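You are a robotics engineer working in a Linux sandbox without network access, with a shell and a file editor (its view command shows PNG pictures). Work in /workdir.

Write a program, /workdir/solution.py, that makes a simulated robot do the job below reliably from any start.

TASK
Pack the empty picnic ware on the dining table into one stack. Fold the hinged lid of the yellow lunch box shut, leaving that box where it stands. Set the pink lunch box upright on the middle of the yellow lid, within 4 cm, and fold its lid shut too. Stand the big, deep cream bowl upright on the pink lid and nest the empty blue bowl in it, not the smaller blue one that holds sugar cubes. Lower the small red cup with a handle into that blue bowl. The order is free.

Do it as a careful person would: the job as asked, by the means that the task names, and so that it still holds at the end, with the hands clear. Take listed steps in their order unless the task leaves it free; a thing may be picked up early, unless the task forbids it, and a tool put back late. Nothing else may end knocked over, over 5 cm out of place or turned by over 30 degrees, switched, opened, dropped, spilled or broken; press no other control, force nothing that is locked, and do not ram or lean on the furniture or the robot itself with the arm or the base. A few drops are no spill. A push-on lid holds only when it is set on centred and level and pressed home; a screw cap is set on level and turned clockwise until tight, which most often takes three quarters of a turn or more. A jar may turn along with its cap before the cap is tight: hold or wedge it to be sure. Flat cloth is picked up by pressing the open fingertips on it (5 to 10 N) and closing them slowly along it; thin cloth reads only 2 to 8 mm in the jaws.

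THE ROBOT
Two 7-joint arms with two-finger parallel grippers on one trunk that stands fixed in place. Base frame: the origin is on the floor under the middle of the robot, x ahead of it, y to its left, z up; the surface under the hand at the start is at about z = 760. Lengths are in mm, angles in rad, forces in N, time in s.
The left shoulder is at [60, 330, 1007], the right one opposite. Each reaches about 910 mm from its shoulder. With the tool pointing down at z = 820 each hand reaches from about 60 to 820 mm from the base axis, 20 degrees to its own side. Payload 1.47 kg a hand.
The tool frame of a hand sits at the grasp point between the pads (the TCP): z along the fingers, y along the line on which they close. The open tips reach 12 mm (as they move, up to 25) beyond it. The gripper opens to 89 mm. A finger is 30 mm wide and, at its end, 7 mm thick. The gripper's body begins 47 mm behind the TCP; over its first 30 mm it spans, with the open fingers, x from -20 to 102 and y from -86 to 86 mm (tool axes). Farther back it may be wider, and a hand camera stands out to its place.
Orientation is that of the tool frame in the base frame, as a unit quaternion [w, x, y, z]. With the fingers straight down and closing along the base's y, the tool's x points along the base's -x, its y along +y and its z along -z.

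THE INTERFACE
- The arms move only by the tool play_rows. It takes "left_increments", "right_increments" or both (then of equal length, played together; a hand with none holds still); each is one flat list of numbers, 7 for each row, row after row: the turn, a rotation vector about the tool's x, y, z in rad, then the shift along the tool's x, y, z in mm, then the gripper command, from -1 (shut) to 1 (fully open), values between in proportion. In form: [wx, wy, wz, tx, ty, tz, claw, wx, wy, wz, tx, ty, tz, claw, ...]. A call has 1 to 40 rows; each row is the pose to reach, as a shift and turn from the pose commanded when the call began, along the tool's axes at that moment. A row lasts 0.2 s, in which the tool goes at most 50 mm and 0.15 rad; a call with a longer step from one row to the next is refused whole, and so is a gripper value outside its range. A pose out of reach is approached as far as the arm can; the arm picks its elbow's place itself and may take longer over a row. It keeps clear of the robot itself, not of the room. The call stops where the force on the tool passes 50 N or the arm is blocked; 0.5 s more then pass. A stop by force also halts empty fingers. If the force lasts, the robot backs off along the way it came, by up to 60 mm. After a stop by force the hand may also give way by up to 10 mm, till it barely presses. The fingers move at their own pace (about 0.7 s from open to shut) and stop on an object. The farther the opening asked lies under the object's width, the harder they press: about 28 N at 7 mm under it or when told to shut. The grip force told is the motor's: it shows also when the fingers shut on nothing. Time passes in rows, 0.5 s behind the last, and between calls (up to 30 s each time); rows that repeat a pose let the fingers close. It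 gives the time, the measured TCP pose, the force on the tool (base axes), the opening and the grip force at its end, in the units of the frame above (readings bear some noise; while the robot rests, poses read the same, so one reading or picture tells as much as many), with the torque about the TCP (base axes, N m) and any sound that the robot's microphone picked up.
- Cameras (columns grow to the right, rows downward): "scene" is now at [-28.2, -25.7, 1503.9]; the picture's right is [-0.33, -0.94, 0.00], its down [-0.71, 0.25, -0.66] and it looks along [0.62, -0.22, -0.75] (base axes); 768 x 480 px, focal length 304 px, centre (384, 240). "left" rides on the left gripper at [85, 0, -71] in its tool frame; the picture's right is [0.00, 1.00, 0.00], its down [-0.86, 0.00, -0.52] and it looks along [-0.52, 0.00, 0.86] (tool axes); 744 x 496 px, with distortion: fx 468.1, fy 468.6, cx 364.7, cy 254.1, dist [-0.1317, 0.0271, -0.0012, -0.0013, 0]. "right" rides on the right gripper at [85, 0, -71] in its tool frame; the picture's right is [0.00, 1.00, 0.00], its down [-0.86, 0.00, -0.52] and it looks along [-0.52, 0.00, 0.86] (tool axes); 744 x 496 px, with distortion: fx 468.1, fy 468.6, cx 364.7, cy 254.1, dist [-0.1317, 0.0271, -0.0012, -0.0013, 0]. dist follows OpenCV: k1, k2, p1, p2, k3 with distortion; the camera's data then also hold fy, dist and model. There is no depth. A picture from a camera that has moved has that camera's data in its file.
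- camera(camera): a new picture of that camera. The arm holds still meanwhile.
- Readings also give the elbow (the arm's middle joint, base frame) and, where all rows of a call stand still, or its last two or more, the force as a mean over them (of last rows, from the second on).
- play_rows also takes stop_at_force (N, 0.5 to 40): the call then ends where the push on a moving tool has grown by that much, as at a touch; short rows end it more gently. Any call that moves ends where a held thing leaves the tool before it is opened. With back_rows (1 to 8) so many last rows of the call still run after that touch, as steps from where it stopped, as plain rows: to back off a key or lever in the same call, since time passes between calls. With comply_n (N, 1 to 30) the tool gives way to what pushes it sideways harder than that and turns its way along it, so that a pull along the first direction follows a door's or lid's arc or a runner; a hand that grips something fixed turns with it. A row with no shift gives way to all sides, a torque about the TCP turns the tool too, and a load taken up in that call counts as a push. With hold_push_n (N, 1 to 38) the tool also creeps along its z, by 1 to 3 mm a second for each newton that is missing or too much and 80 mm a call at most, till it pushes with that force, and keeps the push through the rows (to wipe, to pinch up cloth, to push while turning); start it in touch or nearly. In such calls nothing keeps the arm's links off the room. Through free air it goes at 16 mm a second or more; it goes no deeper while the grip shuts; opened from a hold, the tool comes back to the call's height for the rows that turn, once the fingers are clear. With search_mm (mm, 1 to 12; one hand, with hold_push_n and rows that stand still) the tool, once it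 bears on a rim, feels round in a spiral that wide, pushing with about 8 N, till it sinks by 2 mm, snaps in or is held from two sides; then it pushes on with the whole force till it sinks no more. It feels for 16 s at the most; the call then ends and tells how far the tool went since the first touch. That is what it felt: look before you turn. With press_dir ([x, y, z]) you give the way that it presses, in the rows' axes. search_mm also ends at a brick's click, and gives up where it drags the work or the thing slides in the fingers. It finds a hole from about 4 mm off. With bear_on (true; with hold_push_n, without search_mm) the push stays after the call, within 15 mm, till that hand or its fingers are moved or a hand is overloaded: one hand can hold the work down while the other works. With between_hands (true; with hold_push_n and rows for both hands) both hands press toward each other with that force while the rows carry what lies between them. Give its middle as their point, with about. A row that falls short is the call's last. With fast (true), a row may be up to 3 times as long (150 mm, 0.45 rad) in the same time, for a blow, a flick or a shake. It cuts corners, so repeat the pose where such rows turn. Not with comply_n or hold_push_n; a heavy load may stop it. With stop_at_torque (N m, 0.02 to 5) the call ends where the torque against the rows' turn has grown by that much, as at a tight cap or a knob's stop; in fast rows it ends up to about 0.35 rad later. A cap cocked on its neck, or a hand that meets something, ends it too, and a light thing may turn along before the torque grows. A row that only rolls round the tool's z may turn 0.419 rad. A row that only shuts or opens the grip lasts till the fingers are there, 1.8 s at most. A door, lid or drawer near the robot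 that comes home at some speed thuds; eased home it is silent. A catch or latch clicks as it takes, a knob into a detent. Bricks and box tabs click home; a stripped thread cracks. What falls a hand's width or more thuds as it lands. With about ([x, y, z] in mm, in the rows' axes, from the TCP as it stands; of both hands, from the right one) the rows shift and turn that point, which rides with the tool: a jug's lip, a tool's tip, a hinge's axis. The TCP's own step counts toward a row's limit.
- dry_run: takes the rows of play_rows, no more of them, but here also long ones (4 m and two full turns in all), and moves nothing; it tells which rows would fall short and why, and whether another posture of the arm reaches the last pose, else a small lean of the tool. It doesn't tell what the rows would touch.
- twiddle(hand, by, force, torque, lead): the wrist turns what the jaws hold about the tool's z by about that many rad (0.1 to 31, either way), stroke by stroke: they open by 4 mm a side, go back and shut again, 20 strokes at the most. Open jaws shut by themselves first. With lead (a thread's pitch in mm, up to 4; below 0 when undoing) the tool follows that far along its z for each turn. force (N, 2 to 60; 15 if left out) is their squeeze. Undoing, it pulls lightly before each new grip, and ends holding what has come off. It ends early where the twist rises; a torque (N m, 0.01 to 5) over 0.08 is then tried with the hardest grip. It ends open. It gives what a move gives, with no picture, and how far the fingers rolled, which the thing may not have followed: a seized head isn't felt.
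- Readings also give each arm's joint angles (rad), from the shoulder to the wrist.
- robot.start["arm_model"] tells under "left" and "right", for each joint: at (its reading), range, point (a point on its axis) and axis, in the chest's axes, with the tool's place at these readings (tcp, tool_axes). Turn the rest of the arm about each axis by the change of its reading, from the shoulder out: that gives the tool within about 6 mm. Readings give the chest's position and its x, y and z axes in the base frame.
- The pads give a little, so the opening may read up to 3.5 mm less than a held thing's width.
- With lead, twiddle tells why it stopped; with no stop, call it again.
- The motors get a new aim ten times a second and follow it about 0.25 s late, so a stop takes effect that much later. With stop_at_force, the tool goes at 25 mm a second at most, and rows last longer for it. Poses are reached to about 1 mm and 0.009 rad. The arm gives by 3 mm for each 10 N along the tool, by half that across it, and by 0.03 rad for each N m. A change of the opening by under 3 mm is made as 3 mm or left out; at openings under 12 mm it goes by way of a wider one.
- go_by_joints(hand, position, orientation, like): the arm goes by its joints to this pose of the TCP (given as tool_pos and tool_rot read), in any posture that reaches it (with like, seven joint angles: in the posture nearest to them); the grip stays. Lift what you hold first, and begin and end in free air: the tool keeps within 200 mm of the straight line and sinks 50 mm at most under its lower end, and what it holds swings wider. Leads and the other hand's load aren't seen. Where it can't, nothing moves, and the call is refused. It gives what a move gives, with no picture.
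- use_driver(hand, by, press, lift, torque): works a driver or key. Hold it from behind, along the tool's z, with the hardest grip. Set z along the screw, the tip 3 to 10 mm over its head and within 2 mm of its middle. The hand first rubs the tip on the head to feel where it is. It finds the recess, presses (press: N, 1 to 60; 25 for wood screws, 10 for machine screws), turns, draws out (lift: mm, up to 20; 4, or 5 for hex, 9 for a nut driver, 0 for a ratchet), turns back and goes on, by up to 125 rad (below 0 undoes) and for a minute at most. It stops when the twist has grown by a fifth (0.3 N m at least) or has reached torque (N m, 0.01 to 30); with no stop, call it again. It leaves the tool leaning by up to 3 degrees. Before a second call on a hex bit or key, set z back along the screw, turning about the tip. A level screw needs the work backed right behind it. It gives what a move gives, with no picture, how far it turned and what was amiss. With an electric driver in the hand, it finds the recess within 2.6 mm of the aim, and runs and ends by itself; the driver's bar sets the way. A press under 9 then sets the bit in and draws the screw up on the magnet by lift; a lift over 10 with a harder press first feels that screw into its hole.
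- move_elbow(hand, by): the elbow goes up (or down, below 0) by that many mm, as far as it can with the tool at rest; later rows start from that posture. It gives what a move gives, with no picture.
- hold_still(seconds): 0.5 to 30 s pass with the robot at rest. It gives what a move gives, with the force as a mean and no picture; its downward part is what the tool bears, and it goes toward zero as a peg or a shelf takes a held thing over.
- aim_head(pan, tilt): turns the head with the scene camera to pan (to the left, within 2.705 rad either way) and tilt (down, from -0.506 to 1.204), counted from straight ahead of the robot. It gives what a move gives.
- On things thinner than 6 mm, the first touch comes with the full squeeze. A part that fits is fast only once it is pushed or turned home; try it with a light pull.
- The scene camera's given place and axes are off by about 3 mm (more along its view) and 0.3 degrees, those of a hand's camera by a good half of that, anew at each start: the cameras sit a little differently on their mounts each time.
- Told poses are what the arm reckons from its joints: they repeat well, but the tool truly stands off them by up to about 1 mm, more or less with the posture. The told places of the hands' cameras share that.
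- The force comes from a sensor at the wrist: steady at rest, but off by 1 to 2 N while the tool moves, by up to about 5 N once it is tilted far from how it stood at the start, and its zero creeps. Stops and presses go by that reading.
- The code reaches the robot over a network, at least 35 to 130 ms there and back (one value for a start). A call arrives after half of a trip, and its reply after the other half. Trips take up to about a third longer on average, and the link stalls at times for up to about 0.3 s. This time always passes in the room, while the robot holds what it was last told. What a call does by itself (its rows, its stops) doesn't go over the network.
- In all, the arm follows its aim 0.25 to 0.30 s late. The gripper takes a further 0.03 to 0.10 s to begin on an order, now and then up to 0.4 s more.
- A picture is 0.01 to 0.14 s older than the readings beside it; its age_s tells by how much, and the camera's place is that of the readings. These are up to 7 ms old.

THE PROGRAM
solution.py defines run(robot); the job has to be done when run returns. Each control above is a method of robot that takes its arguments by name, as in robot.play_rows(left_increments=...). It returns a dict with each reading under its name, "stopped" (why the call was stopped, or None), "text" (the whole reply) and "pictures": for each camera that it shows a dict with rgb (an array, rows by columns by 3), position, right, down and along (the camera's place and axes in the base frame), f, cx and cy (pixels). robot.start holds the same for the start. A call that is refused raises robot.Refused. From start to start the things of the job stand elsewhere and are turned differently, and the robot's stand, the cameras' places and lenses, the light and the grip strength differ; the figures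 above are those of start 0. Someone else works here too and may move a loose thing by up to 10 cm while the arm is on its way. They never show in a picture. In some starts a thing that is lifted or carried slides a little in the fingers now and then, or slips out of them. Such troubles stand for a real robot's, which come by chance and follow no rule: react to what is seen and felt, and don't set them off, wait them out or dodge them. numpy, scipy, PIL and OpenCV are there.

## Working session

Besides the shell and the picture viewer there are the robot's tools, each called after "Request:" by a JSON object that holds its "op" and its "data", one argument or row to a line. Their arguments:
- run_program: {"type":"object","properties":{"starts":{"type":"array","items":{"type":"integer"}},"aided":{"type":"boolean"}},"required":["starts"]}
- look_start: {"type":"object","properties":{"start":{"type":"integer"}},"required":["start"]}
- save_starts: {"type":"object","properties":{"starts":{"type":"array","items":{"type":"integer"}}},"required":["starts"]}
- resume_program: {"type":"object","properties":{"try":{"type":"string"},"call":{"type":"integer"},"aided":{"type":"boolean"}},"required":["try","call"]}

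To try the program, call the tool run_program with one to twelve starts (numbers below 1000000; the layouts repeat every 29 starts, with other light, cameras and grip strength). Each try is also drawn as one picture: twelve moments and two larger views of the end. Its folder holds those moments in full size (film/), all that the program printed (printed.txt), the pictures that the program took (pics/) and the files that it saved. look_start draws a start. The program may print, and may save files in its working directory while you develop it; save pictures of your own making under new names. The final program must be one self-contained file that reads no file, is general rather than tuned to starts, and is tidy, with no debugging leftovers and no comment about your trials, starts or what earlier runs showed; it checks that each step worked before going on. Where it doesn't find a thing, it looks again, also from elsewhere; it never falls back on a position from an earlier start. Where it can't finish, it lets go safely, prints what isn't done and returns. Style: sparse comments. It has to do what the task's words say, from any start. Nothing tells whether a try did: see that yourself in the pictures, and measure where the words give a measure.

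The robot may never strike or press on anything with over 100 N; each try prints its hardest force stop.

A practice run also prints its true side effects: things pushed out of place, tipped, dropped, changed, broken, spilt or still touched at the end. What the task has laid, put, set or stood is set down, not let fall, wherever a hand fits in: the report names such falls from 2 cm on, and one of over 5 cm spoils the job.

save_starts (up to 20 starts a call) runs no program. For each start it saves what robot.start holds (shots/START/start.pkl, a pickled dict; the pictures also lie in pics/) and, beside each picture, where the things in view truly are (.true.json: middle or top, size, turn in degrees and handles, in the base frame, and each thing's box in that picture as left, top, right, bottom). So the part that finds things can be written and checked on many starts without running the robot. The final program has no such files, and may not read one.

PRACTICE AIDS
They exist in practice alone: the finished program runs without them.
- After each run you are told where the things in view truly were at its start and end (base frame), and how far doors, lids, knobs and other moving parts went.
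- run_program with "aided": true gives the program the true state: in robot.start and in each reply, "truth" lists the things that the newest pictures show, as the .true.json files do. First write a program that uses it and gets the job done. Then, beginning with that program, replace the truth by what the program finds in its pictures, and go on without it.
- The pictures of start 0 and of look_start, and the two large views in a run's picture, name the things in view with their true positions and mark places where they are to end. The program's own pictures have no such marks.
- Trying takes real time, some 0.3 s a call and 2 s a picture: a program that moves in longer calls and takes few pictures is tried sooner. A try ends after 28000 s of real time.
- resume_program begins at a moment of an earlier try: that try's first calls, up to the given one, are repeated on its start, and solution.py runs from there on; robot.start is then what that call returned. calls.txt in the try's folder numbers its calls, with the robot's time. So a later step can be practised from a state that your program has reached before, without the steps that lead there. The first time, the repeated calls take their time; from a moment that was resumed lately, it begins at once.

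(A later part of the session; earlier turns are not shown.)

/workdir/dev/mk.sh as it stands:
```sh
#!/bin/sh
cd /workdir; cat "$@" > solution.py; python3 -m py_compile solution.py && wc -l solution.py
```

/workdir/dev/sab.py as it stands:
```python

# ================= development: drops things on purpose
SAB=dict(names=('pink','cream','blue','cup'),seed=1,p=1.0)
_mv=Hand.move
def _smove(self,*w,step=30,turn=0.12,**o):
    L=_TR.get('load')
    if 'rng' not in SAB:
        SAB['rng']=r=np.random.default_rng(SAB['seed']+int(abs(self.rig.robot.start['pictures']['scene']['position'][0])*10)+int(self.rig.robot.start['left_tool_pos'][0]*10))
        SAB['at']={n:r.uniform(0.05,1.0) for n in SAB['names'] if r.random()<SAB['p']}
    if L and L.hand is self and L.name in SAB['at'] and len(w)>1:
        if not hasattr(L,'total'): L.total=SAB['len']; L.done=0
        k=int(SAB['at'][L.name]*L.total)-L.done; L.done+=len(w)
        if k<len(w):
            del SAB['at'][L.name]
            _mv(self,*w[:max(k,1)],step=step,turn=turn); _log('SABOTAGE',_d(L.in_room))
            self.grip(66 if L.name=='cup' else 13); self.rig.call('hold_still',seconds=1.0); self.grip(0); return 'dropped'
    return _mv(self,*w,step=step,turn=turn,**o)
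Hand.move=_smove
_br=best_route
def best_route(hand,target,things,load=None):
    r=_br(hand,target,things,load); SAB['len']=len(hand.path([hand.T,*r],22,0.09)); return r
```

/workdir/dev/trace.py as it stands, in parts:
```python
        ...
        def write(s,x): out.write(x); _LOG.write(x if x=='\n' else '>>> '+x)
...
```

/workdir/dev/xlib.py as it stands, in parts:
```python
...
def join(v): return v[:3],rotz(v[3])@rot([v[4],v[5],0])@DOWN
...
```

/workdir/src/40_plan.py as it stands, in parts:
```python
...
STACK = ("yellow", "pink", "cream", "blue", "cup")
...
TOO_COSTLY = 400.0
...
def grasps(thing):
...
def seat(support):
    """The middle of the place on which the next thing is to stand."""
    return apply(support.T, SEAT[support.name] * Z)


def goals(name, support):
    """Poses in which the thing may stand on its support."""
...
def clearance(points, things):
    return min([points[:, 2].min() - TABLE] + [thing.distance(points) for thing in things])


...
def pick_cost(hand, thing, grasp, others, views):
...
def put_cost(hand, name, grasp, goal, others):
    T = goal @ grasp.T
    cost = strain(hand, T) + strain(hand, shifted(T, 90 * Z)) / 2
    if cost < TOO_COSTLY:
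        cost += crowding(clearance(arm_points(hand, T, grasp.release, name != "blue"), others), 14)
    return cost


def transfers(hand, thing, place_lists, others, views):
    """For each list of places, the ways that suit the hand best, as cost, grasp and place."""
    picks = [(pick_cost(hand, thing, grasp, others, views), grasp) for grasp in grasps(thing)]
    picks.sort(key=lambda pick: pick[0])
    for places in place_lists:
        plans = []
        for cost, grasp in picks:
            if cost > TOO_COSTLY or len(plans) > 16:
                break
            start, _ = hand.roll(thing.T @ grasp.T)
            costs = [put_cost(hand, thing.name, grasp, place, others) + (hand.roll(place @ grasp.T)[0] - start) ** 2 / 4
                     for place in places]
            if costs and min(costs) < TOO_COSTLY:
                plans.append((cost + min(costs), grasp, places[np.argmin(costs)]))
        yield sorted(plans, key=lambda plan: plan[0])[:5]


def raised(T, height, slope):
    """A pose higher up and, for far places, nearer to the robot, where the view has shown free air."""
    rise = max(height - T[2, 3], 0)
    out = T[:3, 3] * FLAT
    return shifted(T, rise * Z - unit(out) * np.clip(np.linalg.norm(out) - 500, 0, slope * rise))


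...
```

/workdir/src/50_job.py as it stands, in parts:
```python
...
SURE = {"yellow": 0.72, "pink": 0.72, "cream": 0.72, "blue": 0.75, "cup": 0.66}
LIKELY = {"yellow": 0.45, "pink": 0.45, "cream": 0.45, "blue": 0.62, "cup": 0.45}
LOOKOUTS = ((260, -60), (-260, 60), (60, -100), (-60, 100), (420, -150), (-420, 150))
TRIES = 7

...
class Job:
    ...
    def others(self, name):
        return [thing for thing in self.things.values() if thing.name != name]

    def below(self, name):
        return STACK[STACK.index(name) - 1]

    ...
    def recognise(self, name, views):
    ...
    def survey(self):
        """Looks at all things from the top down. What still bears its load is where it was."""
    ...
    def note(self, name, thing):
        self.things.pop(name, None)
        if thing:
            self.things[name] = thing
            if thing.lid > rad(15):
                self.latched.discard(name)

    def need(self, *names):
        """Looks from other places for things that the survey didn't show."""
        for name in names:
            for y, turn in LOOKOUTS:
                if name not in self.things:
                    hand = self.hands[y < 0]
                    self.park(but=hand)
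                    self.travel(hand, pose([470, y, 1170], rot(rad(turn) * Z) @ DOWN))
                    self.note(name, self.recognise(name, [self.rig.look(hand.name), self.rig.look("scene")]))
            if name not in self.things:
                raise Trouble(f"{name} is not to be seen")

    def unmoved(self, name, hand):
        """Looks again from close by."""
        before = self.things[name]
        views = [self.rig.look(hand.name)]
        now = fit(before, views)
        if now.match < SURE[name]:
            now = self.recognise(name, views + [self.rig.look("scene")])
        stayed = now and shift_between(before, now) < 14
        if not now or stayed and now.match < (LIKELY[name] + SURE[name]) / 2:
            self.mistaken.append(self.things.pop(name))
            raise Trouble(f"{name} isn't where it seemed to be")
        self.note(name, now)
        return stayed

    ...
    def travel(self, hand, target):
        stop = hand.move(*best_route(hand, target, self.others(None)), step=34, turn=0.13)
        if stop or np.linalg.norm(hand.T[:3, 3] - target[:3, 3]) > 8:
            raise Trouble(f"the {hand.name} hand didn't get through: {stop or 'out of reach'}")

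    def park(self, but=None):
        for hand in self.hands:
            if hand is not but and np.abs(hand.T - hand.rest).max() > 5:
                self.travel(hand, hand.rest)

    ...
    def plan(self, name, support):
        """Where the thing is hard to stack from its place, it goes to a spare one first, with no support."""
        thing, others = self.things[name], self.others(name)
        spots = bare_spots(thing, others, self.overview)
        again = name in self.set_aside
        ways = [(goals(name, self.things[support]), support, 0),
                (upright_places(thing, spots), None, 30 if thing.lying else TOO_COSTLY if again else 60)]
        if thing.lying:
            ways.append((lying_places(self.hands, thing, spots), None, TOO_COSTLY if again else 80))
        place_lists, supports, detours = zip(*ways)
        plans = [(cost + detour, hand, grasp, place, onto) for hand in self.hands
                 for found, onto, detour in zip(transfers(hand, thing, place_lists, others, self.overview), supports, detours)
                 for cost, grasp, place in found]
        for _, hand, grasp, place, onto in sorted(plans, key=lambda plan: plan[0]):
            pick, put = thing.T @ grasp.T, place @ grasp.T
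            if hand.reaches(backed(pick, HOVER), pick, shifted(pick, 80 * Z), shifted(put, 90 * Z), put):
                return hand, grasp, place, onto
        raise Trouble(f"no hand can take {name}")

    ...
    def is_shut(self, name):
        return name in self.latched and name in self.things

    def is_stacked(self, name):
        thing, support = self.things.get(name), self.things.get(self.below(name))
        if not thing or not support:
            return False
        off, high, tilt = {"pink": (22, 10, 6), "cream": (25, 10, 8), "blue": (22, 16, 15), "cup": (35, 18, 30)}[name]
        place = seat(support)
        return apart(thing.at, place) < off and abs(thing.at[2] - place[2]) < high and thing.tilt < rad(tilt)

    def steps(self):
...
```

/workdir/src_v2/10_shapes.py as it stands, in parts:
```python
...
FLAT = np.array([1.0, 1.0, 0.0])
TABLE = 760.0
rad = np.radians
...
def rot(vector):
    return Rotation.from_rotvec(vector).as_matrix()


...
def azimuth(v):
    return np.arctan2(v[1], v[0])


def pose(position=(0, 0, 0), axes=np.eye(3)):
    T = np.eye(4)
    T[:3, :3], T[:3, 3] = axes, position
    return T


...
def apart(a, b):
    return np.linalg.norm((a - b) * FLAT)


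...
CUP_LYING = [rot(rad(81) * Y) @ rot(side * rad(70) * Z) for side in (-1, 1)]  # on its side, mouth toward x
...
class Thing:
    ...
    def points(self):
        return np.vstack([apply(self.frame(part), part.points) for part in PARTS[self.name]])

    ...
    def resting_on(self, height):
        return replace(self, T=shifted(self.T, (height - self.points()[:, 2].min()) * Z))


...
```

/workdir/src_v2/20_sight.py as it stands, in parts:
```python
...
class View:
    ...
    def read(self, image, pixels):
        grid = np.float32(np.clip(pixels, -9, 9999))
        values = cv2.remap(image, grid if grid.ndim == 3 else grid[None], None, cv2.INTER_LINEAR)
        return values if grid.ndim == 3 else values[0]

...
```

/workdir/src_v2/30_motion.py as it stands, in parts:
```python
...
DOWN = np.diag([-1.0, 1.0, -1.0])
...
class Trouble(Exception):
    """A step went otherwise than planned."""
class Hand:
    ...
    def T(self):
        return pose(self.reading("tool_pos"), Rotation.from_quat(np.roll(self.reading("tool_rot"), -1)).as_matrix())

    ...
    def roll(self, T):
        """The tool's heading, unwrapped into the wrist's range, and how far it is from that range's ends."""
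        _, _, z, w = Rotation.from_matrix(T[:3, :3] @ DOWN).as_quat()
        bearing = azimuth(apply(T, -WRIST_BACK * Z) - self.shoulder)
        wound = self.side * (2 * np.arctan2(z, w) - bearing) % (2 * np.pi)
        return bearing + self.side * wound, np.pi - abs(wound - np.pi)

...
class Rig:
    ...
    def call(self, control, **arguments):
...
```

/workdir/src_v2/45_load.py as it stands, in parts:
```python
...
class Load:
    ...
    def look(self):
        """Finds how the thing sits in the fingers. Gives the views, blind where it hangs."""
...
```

```bash
cd /workdir && python3 - <<'E'
p='src/40_plan.py'; s=open(p).read()
a=s.index('def transfers'); b=s.index('def raised')
s=s[:a]+'''def transfers(hand, thing, ways, others, views):
    """The plans that suit a hand best, each as cost, hand, grasp, place and support."""
    picks = [(pick_cost(hand, thing, grasp, others, views), grasp) for grasp in grasps(thing)]
    picks.sort(key=lambda pick: pick[0])
    for places, support, detour in ways:
        plans = []
        for cost, grasp in picks:
            if cost > TOO_COSTLY or len(plans) > 16:
                break
            start, _ = hand.roll(thing.T @ grasp.T)
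            costs = [put_cost(hand, thing.name, grasp, place, others) + (hand.roll(place @ grasp.T)[0] - start) ** 2 / 4
                     for place in places]
            if costs and min(costs) < TOO_COSTLY:
                plans.append((cost + min(costs) + detour, hand, grasp, places[np.argmin(costs)], support))
        yield from sorted(plans, key=lambda plan: plan[0])[:5]


'''+s[b:]
open(p,'w').write(s)
p='src/50_job.py'; s=open(p).read()
s=s.replace('''        place_lists, supports, detours = zip(*ways)
        plans = [(cost + detour, hand, grasp, place, onto) for hand in self.hands
                 for found, onto, detour in zip(transfers(hand, thing, place_lists, others, self.overview), supports, detours)
                 for cost, grasp, place in found]
''','''        plans = [plan for hand in self.hands for plan in transfers(hand, thing, ways, others, self.overview)]
''')
a=s.index('    def need('); b=s.index('    def unmoved(')
s=s[:a]+'''    def match(self, name):
        return self.things[name].match if name in self.things else 0.0

    def need(self, *names):
        """Looks from other places for things that the survey didn't show well."""
        for name in names:
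            for y, turn in LOOKOUTS:
                if self.match(name) < FAIR[name]:
                    hand = self.hands[y < 0]
                    self.park(but=hand)
                    self.travel(hand, pose([470, y, 1170], rot(rad(turn) * Z) @ DOWN))
                    found = self.recognise(name, [self.rig.look(hand.name), self.rig.look("scene")])
                    if found and found.match > self.match(name):
                        self.note(name, found)
            if name not in self.things:
                raise Trouble(f"{name} is not to be seen")

'''+s[b:]
s=s.replace("now.match < (LIKELY[name] + SURE[name]) / 2:","now.match < FAIR[name]:")
s=s.replace('''LOOKOUTS =''','''FAIR = {name: (SURE[name] + LIKELY[name]) / 2 for name in STACK}
LOOKOUTS =''',1)
s=s.replace("TRIES = 7","TRIES = 8")
s=s.replace('''        place = seat(support)
        return apart(thing.at, place) < off and''','''        place = seat(support)
        off += 12 * self.is_shut(name)
        return apart(thing.at, place) < off and''')
open(p,'w').write(s)
E
grep -n "match" src/45_load.py src/50_job.py
```

```text
src/45_load.py:38:        if found.match < 0.75:
src/45_load.py:40:            if found.match < 0.45:
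src/45_load.py:42:            rival = max(rivals, key=lambda thing: thing.match)
src/45_load.py:43:            found = rival if rival.match > found.match + 0.08 else found
src/45_load.py:44:        self.in_sight = found.match > 0.4
src/50_job.py:44:        if not found or found[0].match < SURE[name]:
src/50_job.py:47:        found = [thing for thing in found if thing.match > SURE[name]
src/50_job.py:51:            found = [askew] if askew.match > found[0].match + 0.1 else found
src/50_job.py:52:        return found[0] if found and found[0].match > LIKELY[name] else None
src/50_job.py:70:    def match(self, name):
src/50_job.py:71:        return self.things[name].match if name in self.things else 0.0
src/50_job.py:77:                if self.match(name) < FAIR[name]:
src/50_job.py:82:                    if found and found.match > self.match(name):
src/50_job.py:92:        if now.match < SURE[name]:
src/50_job.py:95:        if not now or stayed and now.match < FAIR[name]:
src/50_job.py:204:        if now.match < 0.4:
src/50_job.py:206:        if not now or now.match < 0.6 or support in BOXES and shift_between(before, now) < 12:
```

```bash
cd /workdir && cat > dev/p2.py <<'E'

import time
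def run(robot):
    job=Job(robot); job.rig.call("aim_head", pan=0.05, tilt=0.95); job.survey()
    W=job.things; home=W['cup'].at; W['yellow']=replace(W['yellow'],lid=0.0)
    for n in ('pink','cream','blue'): W[n]=replace(W[n],T=goals(n,W[job.below(n)])[0],lid=0.0)
    r=np.random.default_rng(int(robot.start['left_tool_pos'][0]*10)); out=[]; t0=time.process_time(); k=0
    for i in range(24):
        while True:
            at=home+(W['yellow'].at-home)*(r.uniform(0,.8) if i%2 else 0)+r.normal(0,25,3)*FLAT
            cup=Thing('cup',pose(at,rot(r.uniform(0,6.28)*Z)@CUP_LYING[r.integers(2)]),match=.9).resting_on(TABLE)
            if clearance(cup.points()+5*Z,job.others('cup'))>3: break
        job.set_aside=set(); W['cup']=cup; s=''
        for step in range(5):
            try: hand,grasp,place,onto=job.plan('cup','blue'); k+=1
            except Trouble: s+=' NONE'; break
            c=pick_cost(hand,W['cup'],grasp,job.others('cup'),job.overview); p=put_cost(hand,'cup',grasp,place,job.others('cup'))
            W['cup']=replace(cup,T=place); job.set_aside.add('cup')
            s+=' %s%s%.0f+%.0f'%(hand.name[0],'B' if onto else 'L' if W['cup'].lying else 'U',c,p)
            if onto: break
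        out.append('[%.0f %.0f]@%.0f%s'%(*cup.at[:2],np.degrees(azimuth(cup.T[:3,2])),s))
    open('out.txt','w').write(' | '.join(out)+'\nsec/plan %.1f\n'%((time.process_time()-t0)/k))
E
dev/mk.sh src/*.py dev/p2.py
```

```text
1287 solution.py
```

Request:
{"op": "run_program", "data": {
  "starts": [17,20,1,11],
  "aided": true
}}

```text
start 17: the program ran to its end; ended at 69 s after 56 calls; force stops 0; side effects: none; picture: runs/017_start17/film.png
truly, at the start (base frame, mm): lunch box lid middle [378.0, -150.0, 870.0], turned to 105.0 degrees (shut 0.0, open 105.0); lunch box middle [402.0, 139.0, 781.0], turned -153.0 degrees; second lunch box lid middle [453.0, 40.0, 870.0], turned to 105.0 degrees (shut 0.0, open 105.0); mixing bowl middle [689.0, -268.0, 795.0], turned 58.0 degrees; soup bowl middle [651.0, 13.0, 791.0], turned 91.0 degrees; coffee cup middle [725.0, 212.0, 788.0], turned -129.0 degrees; lunch box middle [490.0, -150.0, 781.0], turned 90.0 degrees
truly, at the end (base frame, mm): lunch box lid middle [378.0, -150.0, 870.0], turned to 105.0 degrees (shut 0.0, open 105.0); lunch box middle [402.0, 139.0, 781.0], turned -153.0 degrees; second lunch box lid middle [453.0, 40.0, 870.0], turned to 105.0 degrees (shut 0.0, open 105.0); mixing bowl middle [689.0, -268.0, 795.0], turned 58.0 degrees; soup bowl middle [651.0, 13.0, 791.0], turned 91.0 degrees; coffee cup middle [725.0, 212.0, 788.0], turned -129.0 degrees
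truly, parts that move: lunch box lid turns from 0 (shut) to 105 (open) degrees: 105 at the start, 105 to 105 on the way, 105 at the end; second lunch box lid turns from 0 (shut) to 105 (open) degrees: 105 at the start, 105 to 105 on the way, 105 at the end

start 20: the program ran to its end; ended at 71 s after 42 calls; force stops 0; side effects: none; picture: runs/017_start20/film.png
truly, at the start (base frame, mm): lunch box lid middle [378.0, -200.0, 870.0], turned to 105.0 degrees (shut 0.0, open 105.0); lunch box middle [492.0, 203.0, 781.0], turned -163.0 degrees; second lunch box lid middle [524.0, 96.0, 870.0], turned to 105.0 degrees (shut 0.0, open 105.0); mixing bowl middle [689.0, -291.0, 795.0], turned 106.0 degrees; soup bowl middle [758.0, 9.0, 791.0], turned 97.0 degrees; coffee cup middle [710.0, 242.0, 788.0], turned -15.0 degrees; lunch box middle [490.0, -200.0, 781.0], turned 90.0 degrees
truly, at the end (base frame, mm): lunch box lid middle [378.0, -200.0, 870.0], turned to 105.0 degrees (shut 0.0, open 105.0); lunch box middle [492.0, 203.0, 781.0], turned -163.0 degrees; second lunch box lid middle [524.0, 96.0, 870.0], turned to 105.0 degrees (shut 0.0, open 105.0); mixing bowl middle [689.0, -291.0, 795.0], turned 106.0 degrees; soup bowl middle [758.0, 9.0, 791.0], turned 97.0 degrees; coffee cup middle [710.0, 242.0, 788.0], turned -15.0 degrees; nutcracker lever middle [680.0, 529.0, 939.0], turned to 0.0 degrees (shut 0.0, open 60.0)
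truly, parts that move: lunch box lid turns from 0 (shut) to 105 (open) degrees: 105 at the start, 105 to 105 on the way, 105 at the end; second lunch box lid turns from 0 (shut) to 105 (open) degrees: 105 at the start, 105 to 105 on the way, 105 at the end; nutcracker lever turns from 0 (shut) to 60 (open) degrees: 0 at the start, 0 to 0 on the way, 0 at the end

start 1: the program ran to its end; ended at 79 s after 43 calls; force stops 0; side effects: none; picture: runs/017_start1/film.png
truly, at the start (base frame, mm): lunch box lid middle [278.0, -200.0, 870.0], turned to 105.0 degrees (shut 0.0, open 105.0); lunch box middle [305.0, 287.0, 781.0], turned 157.0 degrees; second lunch box lid middle [261.0, 184.0, 870.0], turned to 105.0 degrees (shut 0.0, open 105.0); mixing bowl middle [575.0, -165.0, 795.0], turned 171.0 degrees; soup bowl middle [571.0, 37.0, 791.0], turned 97.0 degrees; coffee cup middle [578.0, 251.0, 788.0], turned 93.0 degrees; lunch box middle [390.0, -200.0, 781.0], turned 90.0 degrees
truly, at the end (base frame, mm): lunch box lid middle [278.0, -200.0, 870.0], turned to 105.0 degrees (shut 0.0, open 105.0); lunch box middle [305.0, 287.0, 781.0], turned 157.0 degrees; second lunch box lid middle [261.0, 184.0, 870.0], turned to 105.0 degrees (shut 0.0, open 105.0); mixing bowl middle [575.0, -165.0, 795.0], turned 171.0 degrees; soup bowl middle [571.0, 37.0, 791.0], turned 97.0 degrees; coffee cup middle [578.0, 251.0, 788.0], turned 93.0 degrees; nutcracker lever middle [580.0, 529.0, 939.0], turned to 0.0 degrees (shut 0.0, open 60.0); music box lid middle [568.0, -530.0, 840.0], turned to -0.0 degrees (shut 0.0, open 100.0)
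truly, parts that move: lunch box lid turns from 0 (shut) to 105 (open) degrees: 105 at the start, 105 to 105 on the way, 105 at the end; second lunch box lid turns from 0 (shut) to 105 (open) degrees: 105 at the start, 105 to 105 on the way, 105 at the end; nutcracker lever turns from 0 (shut) to 60 (open) degrees: 0 at the start, 0 to 0 on the way, 0 at the end; music box lid turns from 0 (shut) to 100 (open) degrees: -0 at the start, -0 to -0 on the way, -0 at the end

start 11: the program ran to its end; ended at 75 s after 45 calls; force stops 0; side effects: none; picture: runs/017_start11/film.png
truly, at the start (base frame, mm): lunch box lid middle [278.0, -100.0, 870.0], turned to 105.0 degrees (shut 0.0, open 105.0); lunch box middle [324.0, 167.0, 781.0], turned 114.0 degrees; second lunch box lid middle [222.0, 122.0, 870.0], turned to 105.0 degrees (shut 0.0, open 105.0); mixing bowl middle [599.0, -224.0, 795.0], turned 13.0 degrees; soup bowl middle [642.0, 115.0, 791.0], turned 34.0 degrees; coffee cup middle [680.0, 308.0, 788.0], turned -55.0 degrees; lunch box middle [390.0, -100.0, 781.0], turned 90.0 degrees
truly, at the end (base frame, mm): lunch box lid middle [278.0, -100.0, 870.0], turned to 105.0 degrees (shut 0.0, open 105.0); lunch box middle [324.0, 167.0, 781.0], turned 114.0 degrees; second lunch box lid middle [222.0, 122.0, 870.0], turned to 105.0 degrees (shut 0.0, open 105.0); mixing bowl middle [599.0, -224.0, 795.0], turned 13.0 degrees; soup bowl middle [642.0, 115.0, 791.0], turned 34.0 degrees; coffee cup middle [680.0, 308.0, 788.0], turned -55.0 degrees; nutcracker lever middle [580.0, 629.0, 939.0], turned to 0.0 degrees (shut 0.0, open 60.0); music box lid middle [568.0, -430.0, 840.0], turned to -0.0 degrees (shut 0.0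, open 100.0)
truly, parts that move: lunch box lid turns from 0 (shut) to 105 (open) degrees: 105 at the start, 105 to 105 on the way, 105 at the end; second lunch box lid turns from 0 (shut) to 105 (open) degrees: 105 at the start, 105 to 105 on the way, 105 at the end; nutcracker lever turns from 0 (shut) to 60 (open) degrees: 0 at the start, 0 to 0 on the way, 0 at the end; music box lid turns from 0 (shut) to 100 (open) degrees: -0 at the start, -0 to -0 on the way, -0 at the end
```

```bash
cd /workdir && cp dev/clean_v2.py solution.py; tail -n 3 runs/017_*/out.txt
```

```text
==> runs/017_start1/out.txt <==
[597 224]@113 lB28+18 | [468 -39]@-42 rB54+16 | [537 220]@-29 lU44+15 rB2+2 | [563 192]@-81 rB33+16 | [584 212]@35 lL15+3 lB28+18 | [555 231]@-102 rB28+16 | [612 214]@-19 lL15+2 lB27+17 | [508 75]@117 lB28+18 | [562 220]@166 rB34+16 | [536 137]@-109 lB31+17 | [586 215]@89 lB30+27 | [456 14]@-44 rB60+16 | [590 255]@-161 lB27+18 | [490 10]@-165 lL17+3 rB29+16 | [620 217]@148 lB27+18 | [525 62]@173 rB27+16 | [625 208]@24 lL17+2 lU25+27 rB2+2 | [553 187]@81 lB57+28 | [582 214]@-107 rB28+16 | [552 167]@-23 lL14+2 lB27+17 | [626 234]@7 lL17+2 lU25+27 rB2+2 | [520 122]@-2 lL17+2 lU25+27 rB2+2 | [596 223]@-141 lB27+17 | [551 235]@-123 rB28+16
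sec/plan 1.4

==> runs/017_start11/out.txt <==
[680 340]@87 lL20+3 lB35+16 | [498 147]@166 rB33+26 | [665 353]@-11 lL15+2 rB25+26 | [565 126]@-98 rB29+26 | [629 353]@-143 lB27+16 | [506 89]@163 rB33+15 | [698 355]@14 lL18+2 lU28+27 lB2+3 | [515 90]@60 lB68+26 | [716 326]@21 lL18+2 lU28+27 lB2+3 | [659 365]@59 lU49+15 lB1+3 | [627 329]@-22 lL16+2 lU28+27 lB2+3 | [522 127]@-81 rB33+26 | [692 298]@-3 lL16+2 rB25+26 | [471 115]@175 rB36+15 | [712 295]@166 lB27+16 | [645 244]@-169 lB28+16 | [648 329]@-157 lB28+16 | [473 105]@11 lU42+15 lB2+3 | [698 310]@-130 lB27+16 | [584 91]@122 lB27+16 | [638 303]@-161 lB27+16 | [509 48]@45 lU54+15 lB2+3 | [693 362]@-2 lL16+2 rB25+26 | [476 111]@91 lB30+16
sec/plan 1.2

==> runs/017_start17/out.txt <==
[733 214]@57 lL25+3 lB30+17 | [594 73]@100 lB28+17 | [742 229]@-57 lL19+2 rB27+16 | [655 82]@-60 lL17+2 rB27+16 | [724 184]@-76 lL24+2 rB27+16 | [621 -10]@111 lB28+18 | [731 236]@107 lB29+17 | [701 190]@-56 lL17+2 rB27+16 | [765 244]@131 lB28+17 | [712 142]@-2 lL17+2 lB27+17 | [746 207]@-100 NONE | [582 -19]@7 lL27+3 lB34+17 | [743 208]@164 lB27+17 | [594 83]@-41 rB49+26 | [748 197]@91 NONE | [638 83]@63 lB37+27 | [695 206]@-130 lB28+17 | [581 -7]@79 lB48+18 | [741 224]@87 NONE | [579 -75]@37 rL31+3 lB28+17 | [779 254]@-63 lL18+2 lB27+17 | [660 96]@1 lL18+2 rB27+16 | [756 189]@56 lL240+3 lB30+17 | [684 187]@56 lL17+3 lB30+17
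sec/plan 1.1

==> runs/017_start20/out.txt <==
[673 251]@-66 lL17+2 rB28+16 | [589 -14]@-28 rL15+4 lB31+19 | [665 260]@48 lL15+3 lB34+18 | [611 115]@-127 lB25+28 | [739 239]@-102 NONE | [652 101]@-70 rB33+26 | [720 268]@-31 lL15+2 lB27+18 | [619 19]@-10 lL18+2 rB28+16 | [669 279]@-1 lL16+2 lB27+18 | [600 141]@163 rB32+16 | [666 244]@1 lL17+2 rB28+16 | [664 213]@-177 lB27+18 | [662 203]@-128 rB28+16 | [583 -21]@-151 rL24+3 rB28+16 | [701 206]@69 lB40+28 | [607 70]@-153 rB32+16 | [697 229]@163 lB27+18 | [628 125]@142 lB27+18 | [679 262]@73 lL18+3 lB28+18 | [681 254]@-170 lB27+19 | [663 249]@160 lB27+19 | [662 150]@53 lL16+3 lB28+18 | [633 214]@-148 rB29+16 | [614 80]@12 lL18+2 lB27+18
sec/plan 1.3
```

```bash
cd /workdir && cat > dev/sab_cup.py <<'E'

SAB.update(names=('cup',),seed=5)
_tf=transfers
def transfers(hand,thing,ways,others,views):
    return _tf(hand,thing,[(p,s,d+300*bool(s and thing.lying)) for p,s,d in ways],others,views)
E
sed -i 's/r.uniform(0.05,1.0)/r.uniform(*SAB.get("span",(0.05,1.0)))/' dev/sab.py && echo 'SAB["span"]=(0.08,0.5)' >> dev/sab_cup.py && dev/mk.sh src/*.py dev/trace.py dev/sab.py dev/sab_cup.py
```

```text
1373 solution.py
```

Request:
{"op": "run_program", "data": {
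  "starts": [23,24,25,26,27,28],
  "aided": true
}}

```text
start 23: the program ran to its end; ended at 439 s after 231 calls; force stops 0; side effects: none; picture: runs/018_start23/film.png
truly, at the start (base frame, mm): lunch box lid middle [278.0, -150.0, 870.0], turned to 105.0 degrees (shut 0.0, open 105.0); lunch box middle [344.0, 98.0, 781.0], turned 88.0 degrees; second lunch box lid middle [232.0, 102.0, 870.0], turned to 105.0 degrees (shut 0.0, open 105.0); mixing bowl middle [572.0, -199.0, 795.0], turned -5.0 degrees; soup bowl middle [575.0, 59.0, 791.0], turned 32.0 degrees; coffee cup middle [795.0, 373.0, 788.0], turned 15.0 degrees; lunch box middle [390.0, -150.0, 781.0], turned 90.0 degrees; soda stand head middle [830.0, 220.0, 1145.0], slid to 0.0 (shut 0.0, open 150.0); nutcracker lever middle [580.0, 579.0, 939.0], turned to 0.0 degrees (shut 0.0, open 60.0)
truly, at the end (base frame, mm): lunch box lid middle [393.0, -150.0, 827.0], turned to -0.0 degrees (shut 0.0, open 105.0); lunch box middle [392.0, -146.0, 856.0], turned 90.0 degrees; second lunch box lid middle [394.0, -146.0, 901.0], turned to -0.0 degrees (shut 0.0, open 105.0); mixing bowl middle [389.0, -144.0, 944.0], turned 18.0 degrees; soup bowl middle [387.0, -143.0, 944.0], turned 19.0 degrees; coffee cup middle [397.0, 127.0, 779.0], turned -23.0 degrees; nutcracker lever middle [580.0, 579.0, 939.0], turned to 0.0 degrees (shut 0.0, open 60.0); music box lid middle [568.0, -480.0, 840.0], turned to -0.0 degrees (shut 0.0, open 100.0)
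truly, parts that move: lunch box lid turns from 0 (shut) to 105 (open) degrees: 105 at the start, -0 to 105 on the way, -0 at the end; second lunch box lid turns from 0 (shut) to 105 (open) degrees: 105 at the start, -0 to 105 on the way, -0 at the end; soda stand head slides from 0 (shut) to 150 (open) mm: 0 at the start, 0 to 0 on the way, 0 at the end; nutcracker lever turns from 0 (shut) to 60 (open) degrees: 0 at the start, 0 to 0 on the way, 0 at the end; music box lid turns from 0 (shut) to 100 (open) degrees: -0 at the start, -0 to -0 on the way, -0 at the end; coffee mill crank turns from 0 (shut) to 360 (open) degrees: 0 at the start, 0 to 0 on the way, 0 at the end; music box crank turns from 0 (shut) to 360 (open) degrees: 0 at the start, 0 to 0 on the way, 0 at the end; soda siphon stand gas button slides from 0 (shut) to 6 (open) mm: -0 at the start, -0 to -0 on the way, -0 at the end
lower the cup into the blue bowl: cup slipped out
lower the cup into the blue bowl: no hand can take cup
lower the cup into the blue bowl: no hand can take cup
lower the cup into the blue bowl: no hand can take cup
lower the cup into the blue bowl: no hand can take cup
lower the cup into the blue bowl: no hand can take cup
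lower the cup into the blue bowl: no hand can take cup
Not done: lower the cup into the blue bowl

start 24: the program ran to its end; ended at 362 s after 204 calls; force stops 0; side effects: cracker was pushed out of place; cracker lever was changed; coffee cup was dropped, not set down; coffee cup was let fall 15 cm into its place; picture: runs/018_start24/film.png
truly, at the start (base frame, mm): lunch box lid middle [328.0, -150.0, 870.0], turned to 105.0 degrees (shut 0.0, open 105.0); lunch box middle [326.0, 102.0, 781.0], turned 77.0 degrees; second lunch box lid middle [217.0, 128.0, 870.0], turned to 105.0 degrees (shut 0.0, open 105.0); mixing bowl middle [641.0, -230.0, 795.0], turned -121.0 degrees; soup bowl middle [646.0, 100.0, 791.0], turned -55.0 degrees; coffee cup middle [772.0, 353.0, 788.0], turned 7.0 degrees; lunch box middle [440.0, -150.0, 781.0], turned 90.0 degrees
truly, at the end (base frame, mm): lunch box lid middle [443.0, -150.0, 827.0], turned to -0.0 degrees (shut 0.0, open 105.0); lunch box middle [438.0, -151.0, 856.0], turned 90.0 degrees; second lunch box lid middle [441.0, -151.0, 901.0], turned to -0.0 degrees (shut 0.0, open 105.0); mixing bowl middle [431.0, -150.0, 944.0], turned -120.0 degrees; soup bowl middle [427.0, -148.0, 944.0], turned -70.0 degrees; coffee cup middle [712.0, 358.0, 779.0], turned -23.0 degrees
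truly, parts that move: lunch box lid turns from 0 (shut) to 105 (open) degrees: 105 at the start, -0 to 105 on the way, -0 at the end; second lunch box lid turns from 0 (shut) to 105 (open) degrees: 105 at the start, -0 to 105 on the way, -0 at the end; nutcracker lever turns from 0 (shut) to 60 (open) degrees: 0 at the start, 0 to 28 on the way, 28 at the end; music box lid turns from 0 (shut) to 100 (open) degrees: -0 at the start, -0 to -0 on the way, -0 at the end; coffee mill crank turns from 0 (shut) to 360 (open) degrees: 0 at the start, 0 to 0 on the way, 0 at the end; music box crank turns from 0 (shut) to 360 (open) degrees: 0 at the start, 0 to 0 on the way, 0 at the end; soda stand head slides from 0 (shut) to 150 (open) mm: 0 at the start, 0 to 0 on the way, 0 at the end; soda siphon stand gas button slides from 0 (shut) to 6 (open) mm: -0 at the start, -0 to -0 on the way, -0 at the end
lower the cup into the blue bowl: cup slipped out
lower the cup into the blue bowl: no hand can take cup
lower the cup into the blue bowl: no hand can take cup
lower the cup into the blue bowl: no hand can take cup
lower the cup into the blue bowl: no hand can take cup
lower the cup into the blue bowl: no hand can take cup
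lower the cup into the blue bowl: no hand can take cup
lower the cup into the blue bowl: no hand can take cup
Not done: lower the cup into the blue bowl

start 25: the program ran to its end; ended at 257 s after 154 calls; force stops 0; side effects: coffee cup was dropped, not set down; coffee cup was let fall 22 cm into its place; picture: runs/018_start25/film.png
truly, at the start (base frame, mm): lunch box lid middle [278.0, -150.0, 870.0], turned to 105.0 degrees (shut 0.0, open 105.0); lunch box middle [298.0, 217.0, 781.0], turned 73.0 degrees; second lunch box lid middle [191.0, 249.0, 870.0], turned to 105.0 degrees (shut 0.0, open 105.0); mixing bowl middle [578.0, -244.0, 795.0], turned -163.0 degrees; soup bowl middle [628.0, 80.0, 791.0], turned -23.0 degrees; coffee cup middle [472.0, 331.0, 788.0], turned 169.0 degrees
truly, at the end (base frame, mm): lunch box lid middle [393.0, -150.0, 827.0], turned to -0.0 degrees (shut 0.0, open 105.0); lunch box middle [387.0, -151.0, 856.0], turned 90.0 degrees; second lunch box lid middle [390.0, -151.0, 901.0], turned to -0.0 degrees (shut 0.0, open 105.0); mixing bowl middle [386.0, -153.0, 944.0], turned -122.0 degrees; soup bowl middle [384.0, -151.0, 944.0], turned -66.0 degrees; coffee cup middle [411.0, 348.0, 779.0], turned -174.0 degrees; nutcracker lever middle [580.0, 579.0, 939.0], turned to 0.0 degrees (shut 0.0, open 60.0); music box lid middle [568.0, -480.0, 840.0], turned to -0.0 degrees (shut 0.0, open 100.0)
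truly, parts that move: lunch box lid turns from 0 (shut) to 105 (open) degrees: 105 at the start, -0 to 105 on the way, -0 at the end; second lunch box lid turns from 0 (shut) to 105 (open) degrees: 105 at the start, -0 to 105 on the way, -0 at the end; nutcracker lever turns from 0 (shut) to 60 (open) degrees: 0 at the start, 0 to 0 on the way, 0 at the end; music box lid turns from 0 (shut) to 100 (open) degrees: -0 at the start, -0 to -0 on the way, -0 at the end; coffee mill crank turns from 0 (shut) to 360 (open) degrees: 0 at the start, 0 to 0 on the way, 0 at the end; music box crank turns from 0 (shut) to 360 (open) degrees: 0 at the start, 0 to 0 on the way, 0 at the end; soda stand head slides from 0 (shut) to 150 (open) mm: 0 at the start, 0 to 0 on the way, 0 at the end
lower the cup into the blue bowl: cup slipped out
lower the cup into the blue bowl: no hand can take cup
lower the cup into the blue bowl: no hand can take cup
lower the cup into the blue bowl: no hand can take cup
lower the cup into the blue bowl: no hand can take cup
lower the cup into the blue bowl: no hand can take cup
lower the cup into the blue bowl: no hand can take cup
lower the cup into the blue bowl: no hand can take cup
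Not done: lower the cup into the blue bowl

start 26: the program ran to its end; ended at 406 s after 208 calls; force stops 0; side effects: none; picture: runs/018_start26/film.png
truly, at the start (base frame, mm): lunch box lid middle [328.0, -200.0, 870.0], turned to 105.0 degrees (shut 0.0, open 105.0); lunch box middle [399.0, 95.0, 781.0], turned 85.0 degrees; second lunch box lid middle [288.0, 105.0, 870.0], turned to 105.0 degrees (shut 0.0, open 105.0); mixing bowl middle [658.0, -209.0, 795.0], turned -7.0 degrees; soup bowl middle [711.0, 37.0, 791.0], turned -1.0 degrees; coffee cup middle [698.0, 183.0, 788.0], turned 40.0 degrees; lunch box middle [440.0, -200.0, 781.0], turned 90.0 degrees
truly, at the end (base frame, mm): lunch box lid middle [444.0, -199.0, 827.0], turned to -0.0 degrees (shut 0.0, open 105.0); lunch box middle [440.0, -202.0, 856.0], turned 88.0 degrees; second lunch box lid middle [443.0, -202.0, 901.0], turned to -0.0 degrees (shut 0.0, open 105.0); mixing bowl middle [429.0, -201.0, 944.0], turned 37.0 degrees; soup bowl middle [431.0, -205.0, 944.0], turned 40.0 degrees; coffee cup middle [396.0, 79.0, 779.0], turned -22.0 degrees; nutcracker lever middle [630.0, 529.0, 939.0], turned to 0.0 degrees (shut 0.0, open 60.0)
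truly, parts that move: lunch box lid turns from 0 (shut) to 105 (open) degrees: 105 at the start, -0 to 105 on the way, -0 at the end; second lunch box lid turns from 0 (shut) to 105 (open) degrees: 105 at the start, -0 to 105 on the way, -0 at the end; nutcracker lever turns from 0 (shut) to 60 (open) degrees: 0 at the start, 0 to 0 on the way, 0 at the end; music box lid turns from 0 (shut) to 100 (open) degrees: -0 at the start, -0 to -0 on the way, -0 at the end; coffee mill crank turns from 0 (shut) to 360 (open) degrees: 0 at the start, 0 to 0 on the way, 0 at the end; soda stand head slides from 0 (shut) to 150 (open) mm: 0 at the start, 0 to 0 on the way, 0 at the end
lower the cup into the blue bowl: cup slipped out
lower the cup into the blue bowl: no hand can take cup
lower the cup into the blue bowl: no hand can take cup
lower the cup into the blue bowl: no hand can take cup
lower the cup into the blue bowl: no hand can take cup
lower the cup into the blue bowl: no hand can take cup
lower the cup into the blue bowl: no hand can take cup
Not done: lower the cup into the blue bowl

start 27: the program ran to its end; ended at 270 s after 156 calls; force stops 0; side effects: coffee cup was dropped, not set down; coffee cup was let fall 13 cm into its place; picture: runs/018_start27/film.png
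truly, at the start (base frame, mm): lunch box lid middle [328.0, -150.0, 870.0], turned to 105.0 degrees (shut 0.0, open 105.0); lunch box middle [338.0, 142.0, 781.0], turned -140.0 degrees; second lunch box lid middle [410.0, 56.0, 870.0], turned to 105.0 degrees (shut 0.0, open 105.0); mixing bowl middle [655.0, -150.0, 795.0], turned 77.0 degrees; soup bowl middle [653.0, 65.0, 791.0], turned 74.0 degrees; coffee cup middle [602.0, 260.0, 788.0], turned 23.0 degrees
truly, at the end (base frame, mm): lunch box lid middle [443.0, -150.0, 827.0], turned to -0.0 degrees (shut 0.0, open 105.0); lunch box middle [442.0, -150.0, 856.0], turned 90.0 degrees; second lunch box lid middle [445.0, -150.0, 901.0], turned to -0.0 degrees (shut 0.0, open 105.0); mixing bowl middle [438.0, -150.0, 944.0], turned 138.0 degrees; soup bowl middle [437.0, -150.0, 944.0], turned 76.0 degrees; coffee cup middle [539.0, 287.0, 779.0], turned 15.0 degrees; nutcracker lever middle [630.0, 578.0, 939.0], turned to 0.0 degrees (shut 0.0, open 60.0)
truly, parts that move: lunch box lid turns from 0 (shut) to 105 (open) degrees: 105 at the start, -0 to 105 on the way, -0 at the end; second lunch box lid turns from 0 (shut) to 105 (open) degrees: 105 at the start, -0 to 105 on the way, -0 at the end; nutcracker lever turns from 0 (shut) to 60 (open) degrees: 0 at the start, 0 to 0 on the way, 0 at the end; music box lid turns from 0 (shut) to 100 (open) degrees: -0 at the start, -0 to -0 on the way, -0 at the end; coffee mill crank turns from 0 (shut) to 360 (open) degrees: 0 at the start, 0 to 0 on the way, 0 at the end; soda stand head slides from 0 (shut) to 150 (open) mm: 0 at the start, 0 to 0 on the way, 0 at the end; soda siphon stand gas button slides from 0 (shut) to 6 (open) mm: -0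 at the start, -0 to -0 on the way, -0 at the end
lower the cup into the blue bowl: cup slipped out
lower the cup into the blue bowl: no hand can take cup
lower the cup into the blue bowl: no hand can take cup
lower the cup into the blue bowl: no hand can take cup
lower the cup into the blue bowl: no hand can take cup
lower the cup into the blue bowl: no hand can take cup
lower the cup into the blue bowl: no hand can take cup
lower the cup into the blue bowl: no hand can take cup
Not done: lower the cup into the blue bowl

start 28: the program ran to its end; ended at 315 s after 197 calls; force stops 0; side effects: coffee cup was dropped, not set down; coffee cup was let fall 15 cm into its place; picture: runs/018_start28/film.png
truly, at the start (base frame, mm): lunch box lid middle [328.0, -200.0, 870.0], turned to 105.0 degrees (shut 0.0, open 105.0); lunch box middle [378.0, 258.0, 781.0], turned -14.0 degrees; second lunch box lid middle [404.0, 367.0, 870.0], turned to 105.0 degrees (shut 0.0, open 105.0); mixing bowl middle [628.0, -291.0, 795.0], turned 79.0 degrees; soup bowl middle [638.0, 14.0, 791.0], turned 129.0 degrees; coffee cup middle [833.0, 283.0, 788.0], turned 179.0 degrees
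truly, at the end (base frame, mm): lunch box lid middle [443.0, -200.0, 827.0], turned to -0.0 degrees (shut 0.0, open 105.0); lunch box middle [441.0, -198.0, 856.0], turned 91.0 degrees; second lunch box lid middle [444.0, -198.0, 901.0], turned to -0.0 degrees (shut 0.0, open 105.0); mixing bowl middle [436.0, -197.0, 944.0], turned 96.0 degrees; soup bowl middle [433.0, -198.0, 944.0], turned 158.0 degrees; coffee cup middle [735.0, 311.0, 779.0], turned -177.0 degrees; nutcracker lever middle [630.0, 528.0, 939.0], turned to 0.0 degrees (shut 0.0, open 60.0)
truly, parts that move: lunch box lid turns from 0 (shut) to 105 (open) degrees: 105 at the start, -0 to 105 on the way, -0 at the end; second lunch box lid turns from 0 (shut) to 105 (open) degrees: 105 at the start, -0 to 105 on the way, -0 at the end; nutcracker lever turns from 0 (shut) to 60 (open) degrees: 0 at the start, 0 to 0 on the way, 0 at the end; music box lid turns from 0 (shut) to 100 (open) degrees: -0 at the start, -0 to -0 on the way, -0 at the end; coffee mill crank turns from 0 (shut) to 360 (open) degrees: 0 at the start, 0 to 0 on the way, 0 at the end; music box crank turns from 0 (shut) to 360 (open) degrees: 0 at the start, 0 to 0 on the way, 0 at the end; soda stand head slides from 0 (shut) to 150 (open) mm: 0 at the start, 0 to 0 on the way, 0 at the end; soda siphon stand gas button slides from 0 (shut) to 6 (open) mm: -0 at the start, -0 to -0 on the way, -0 at the end
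lower the cup into the blue bowl: cup slipped out
lower the cup into the blue bowl: no hand can take cup
lower the cup into the blue bowl: no hand can take cup
lower the cup into the blue bowl: no hand can take cup
lower the cup into the blue bowl: no hand can take cup
lower the cup into the blue bowl: no hand can take cup
lower the cup into the blue bowl: no hand can take cup
lower the cup into the blue bowl: no hand can take cup
Not done: lower the cup into the blue bowl
```

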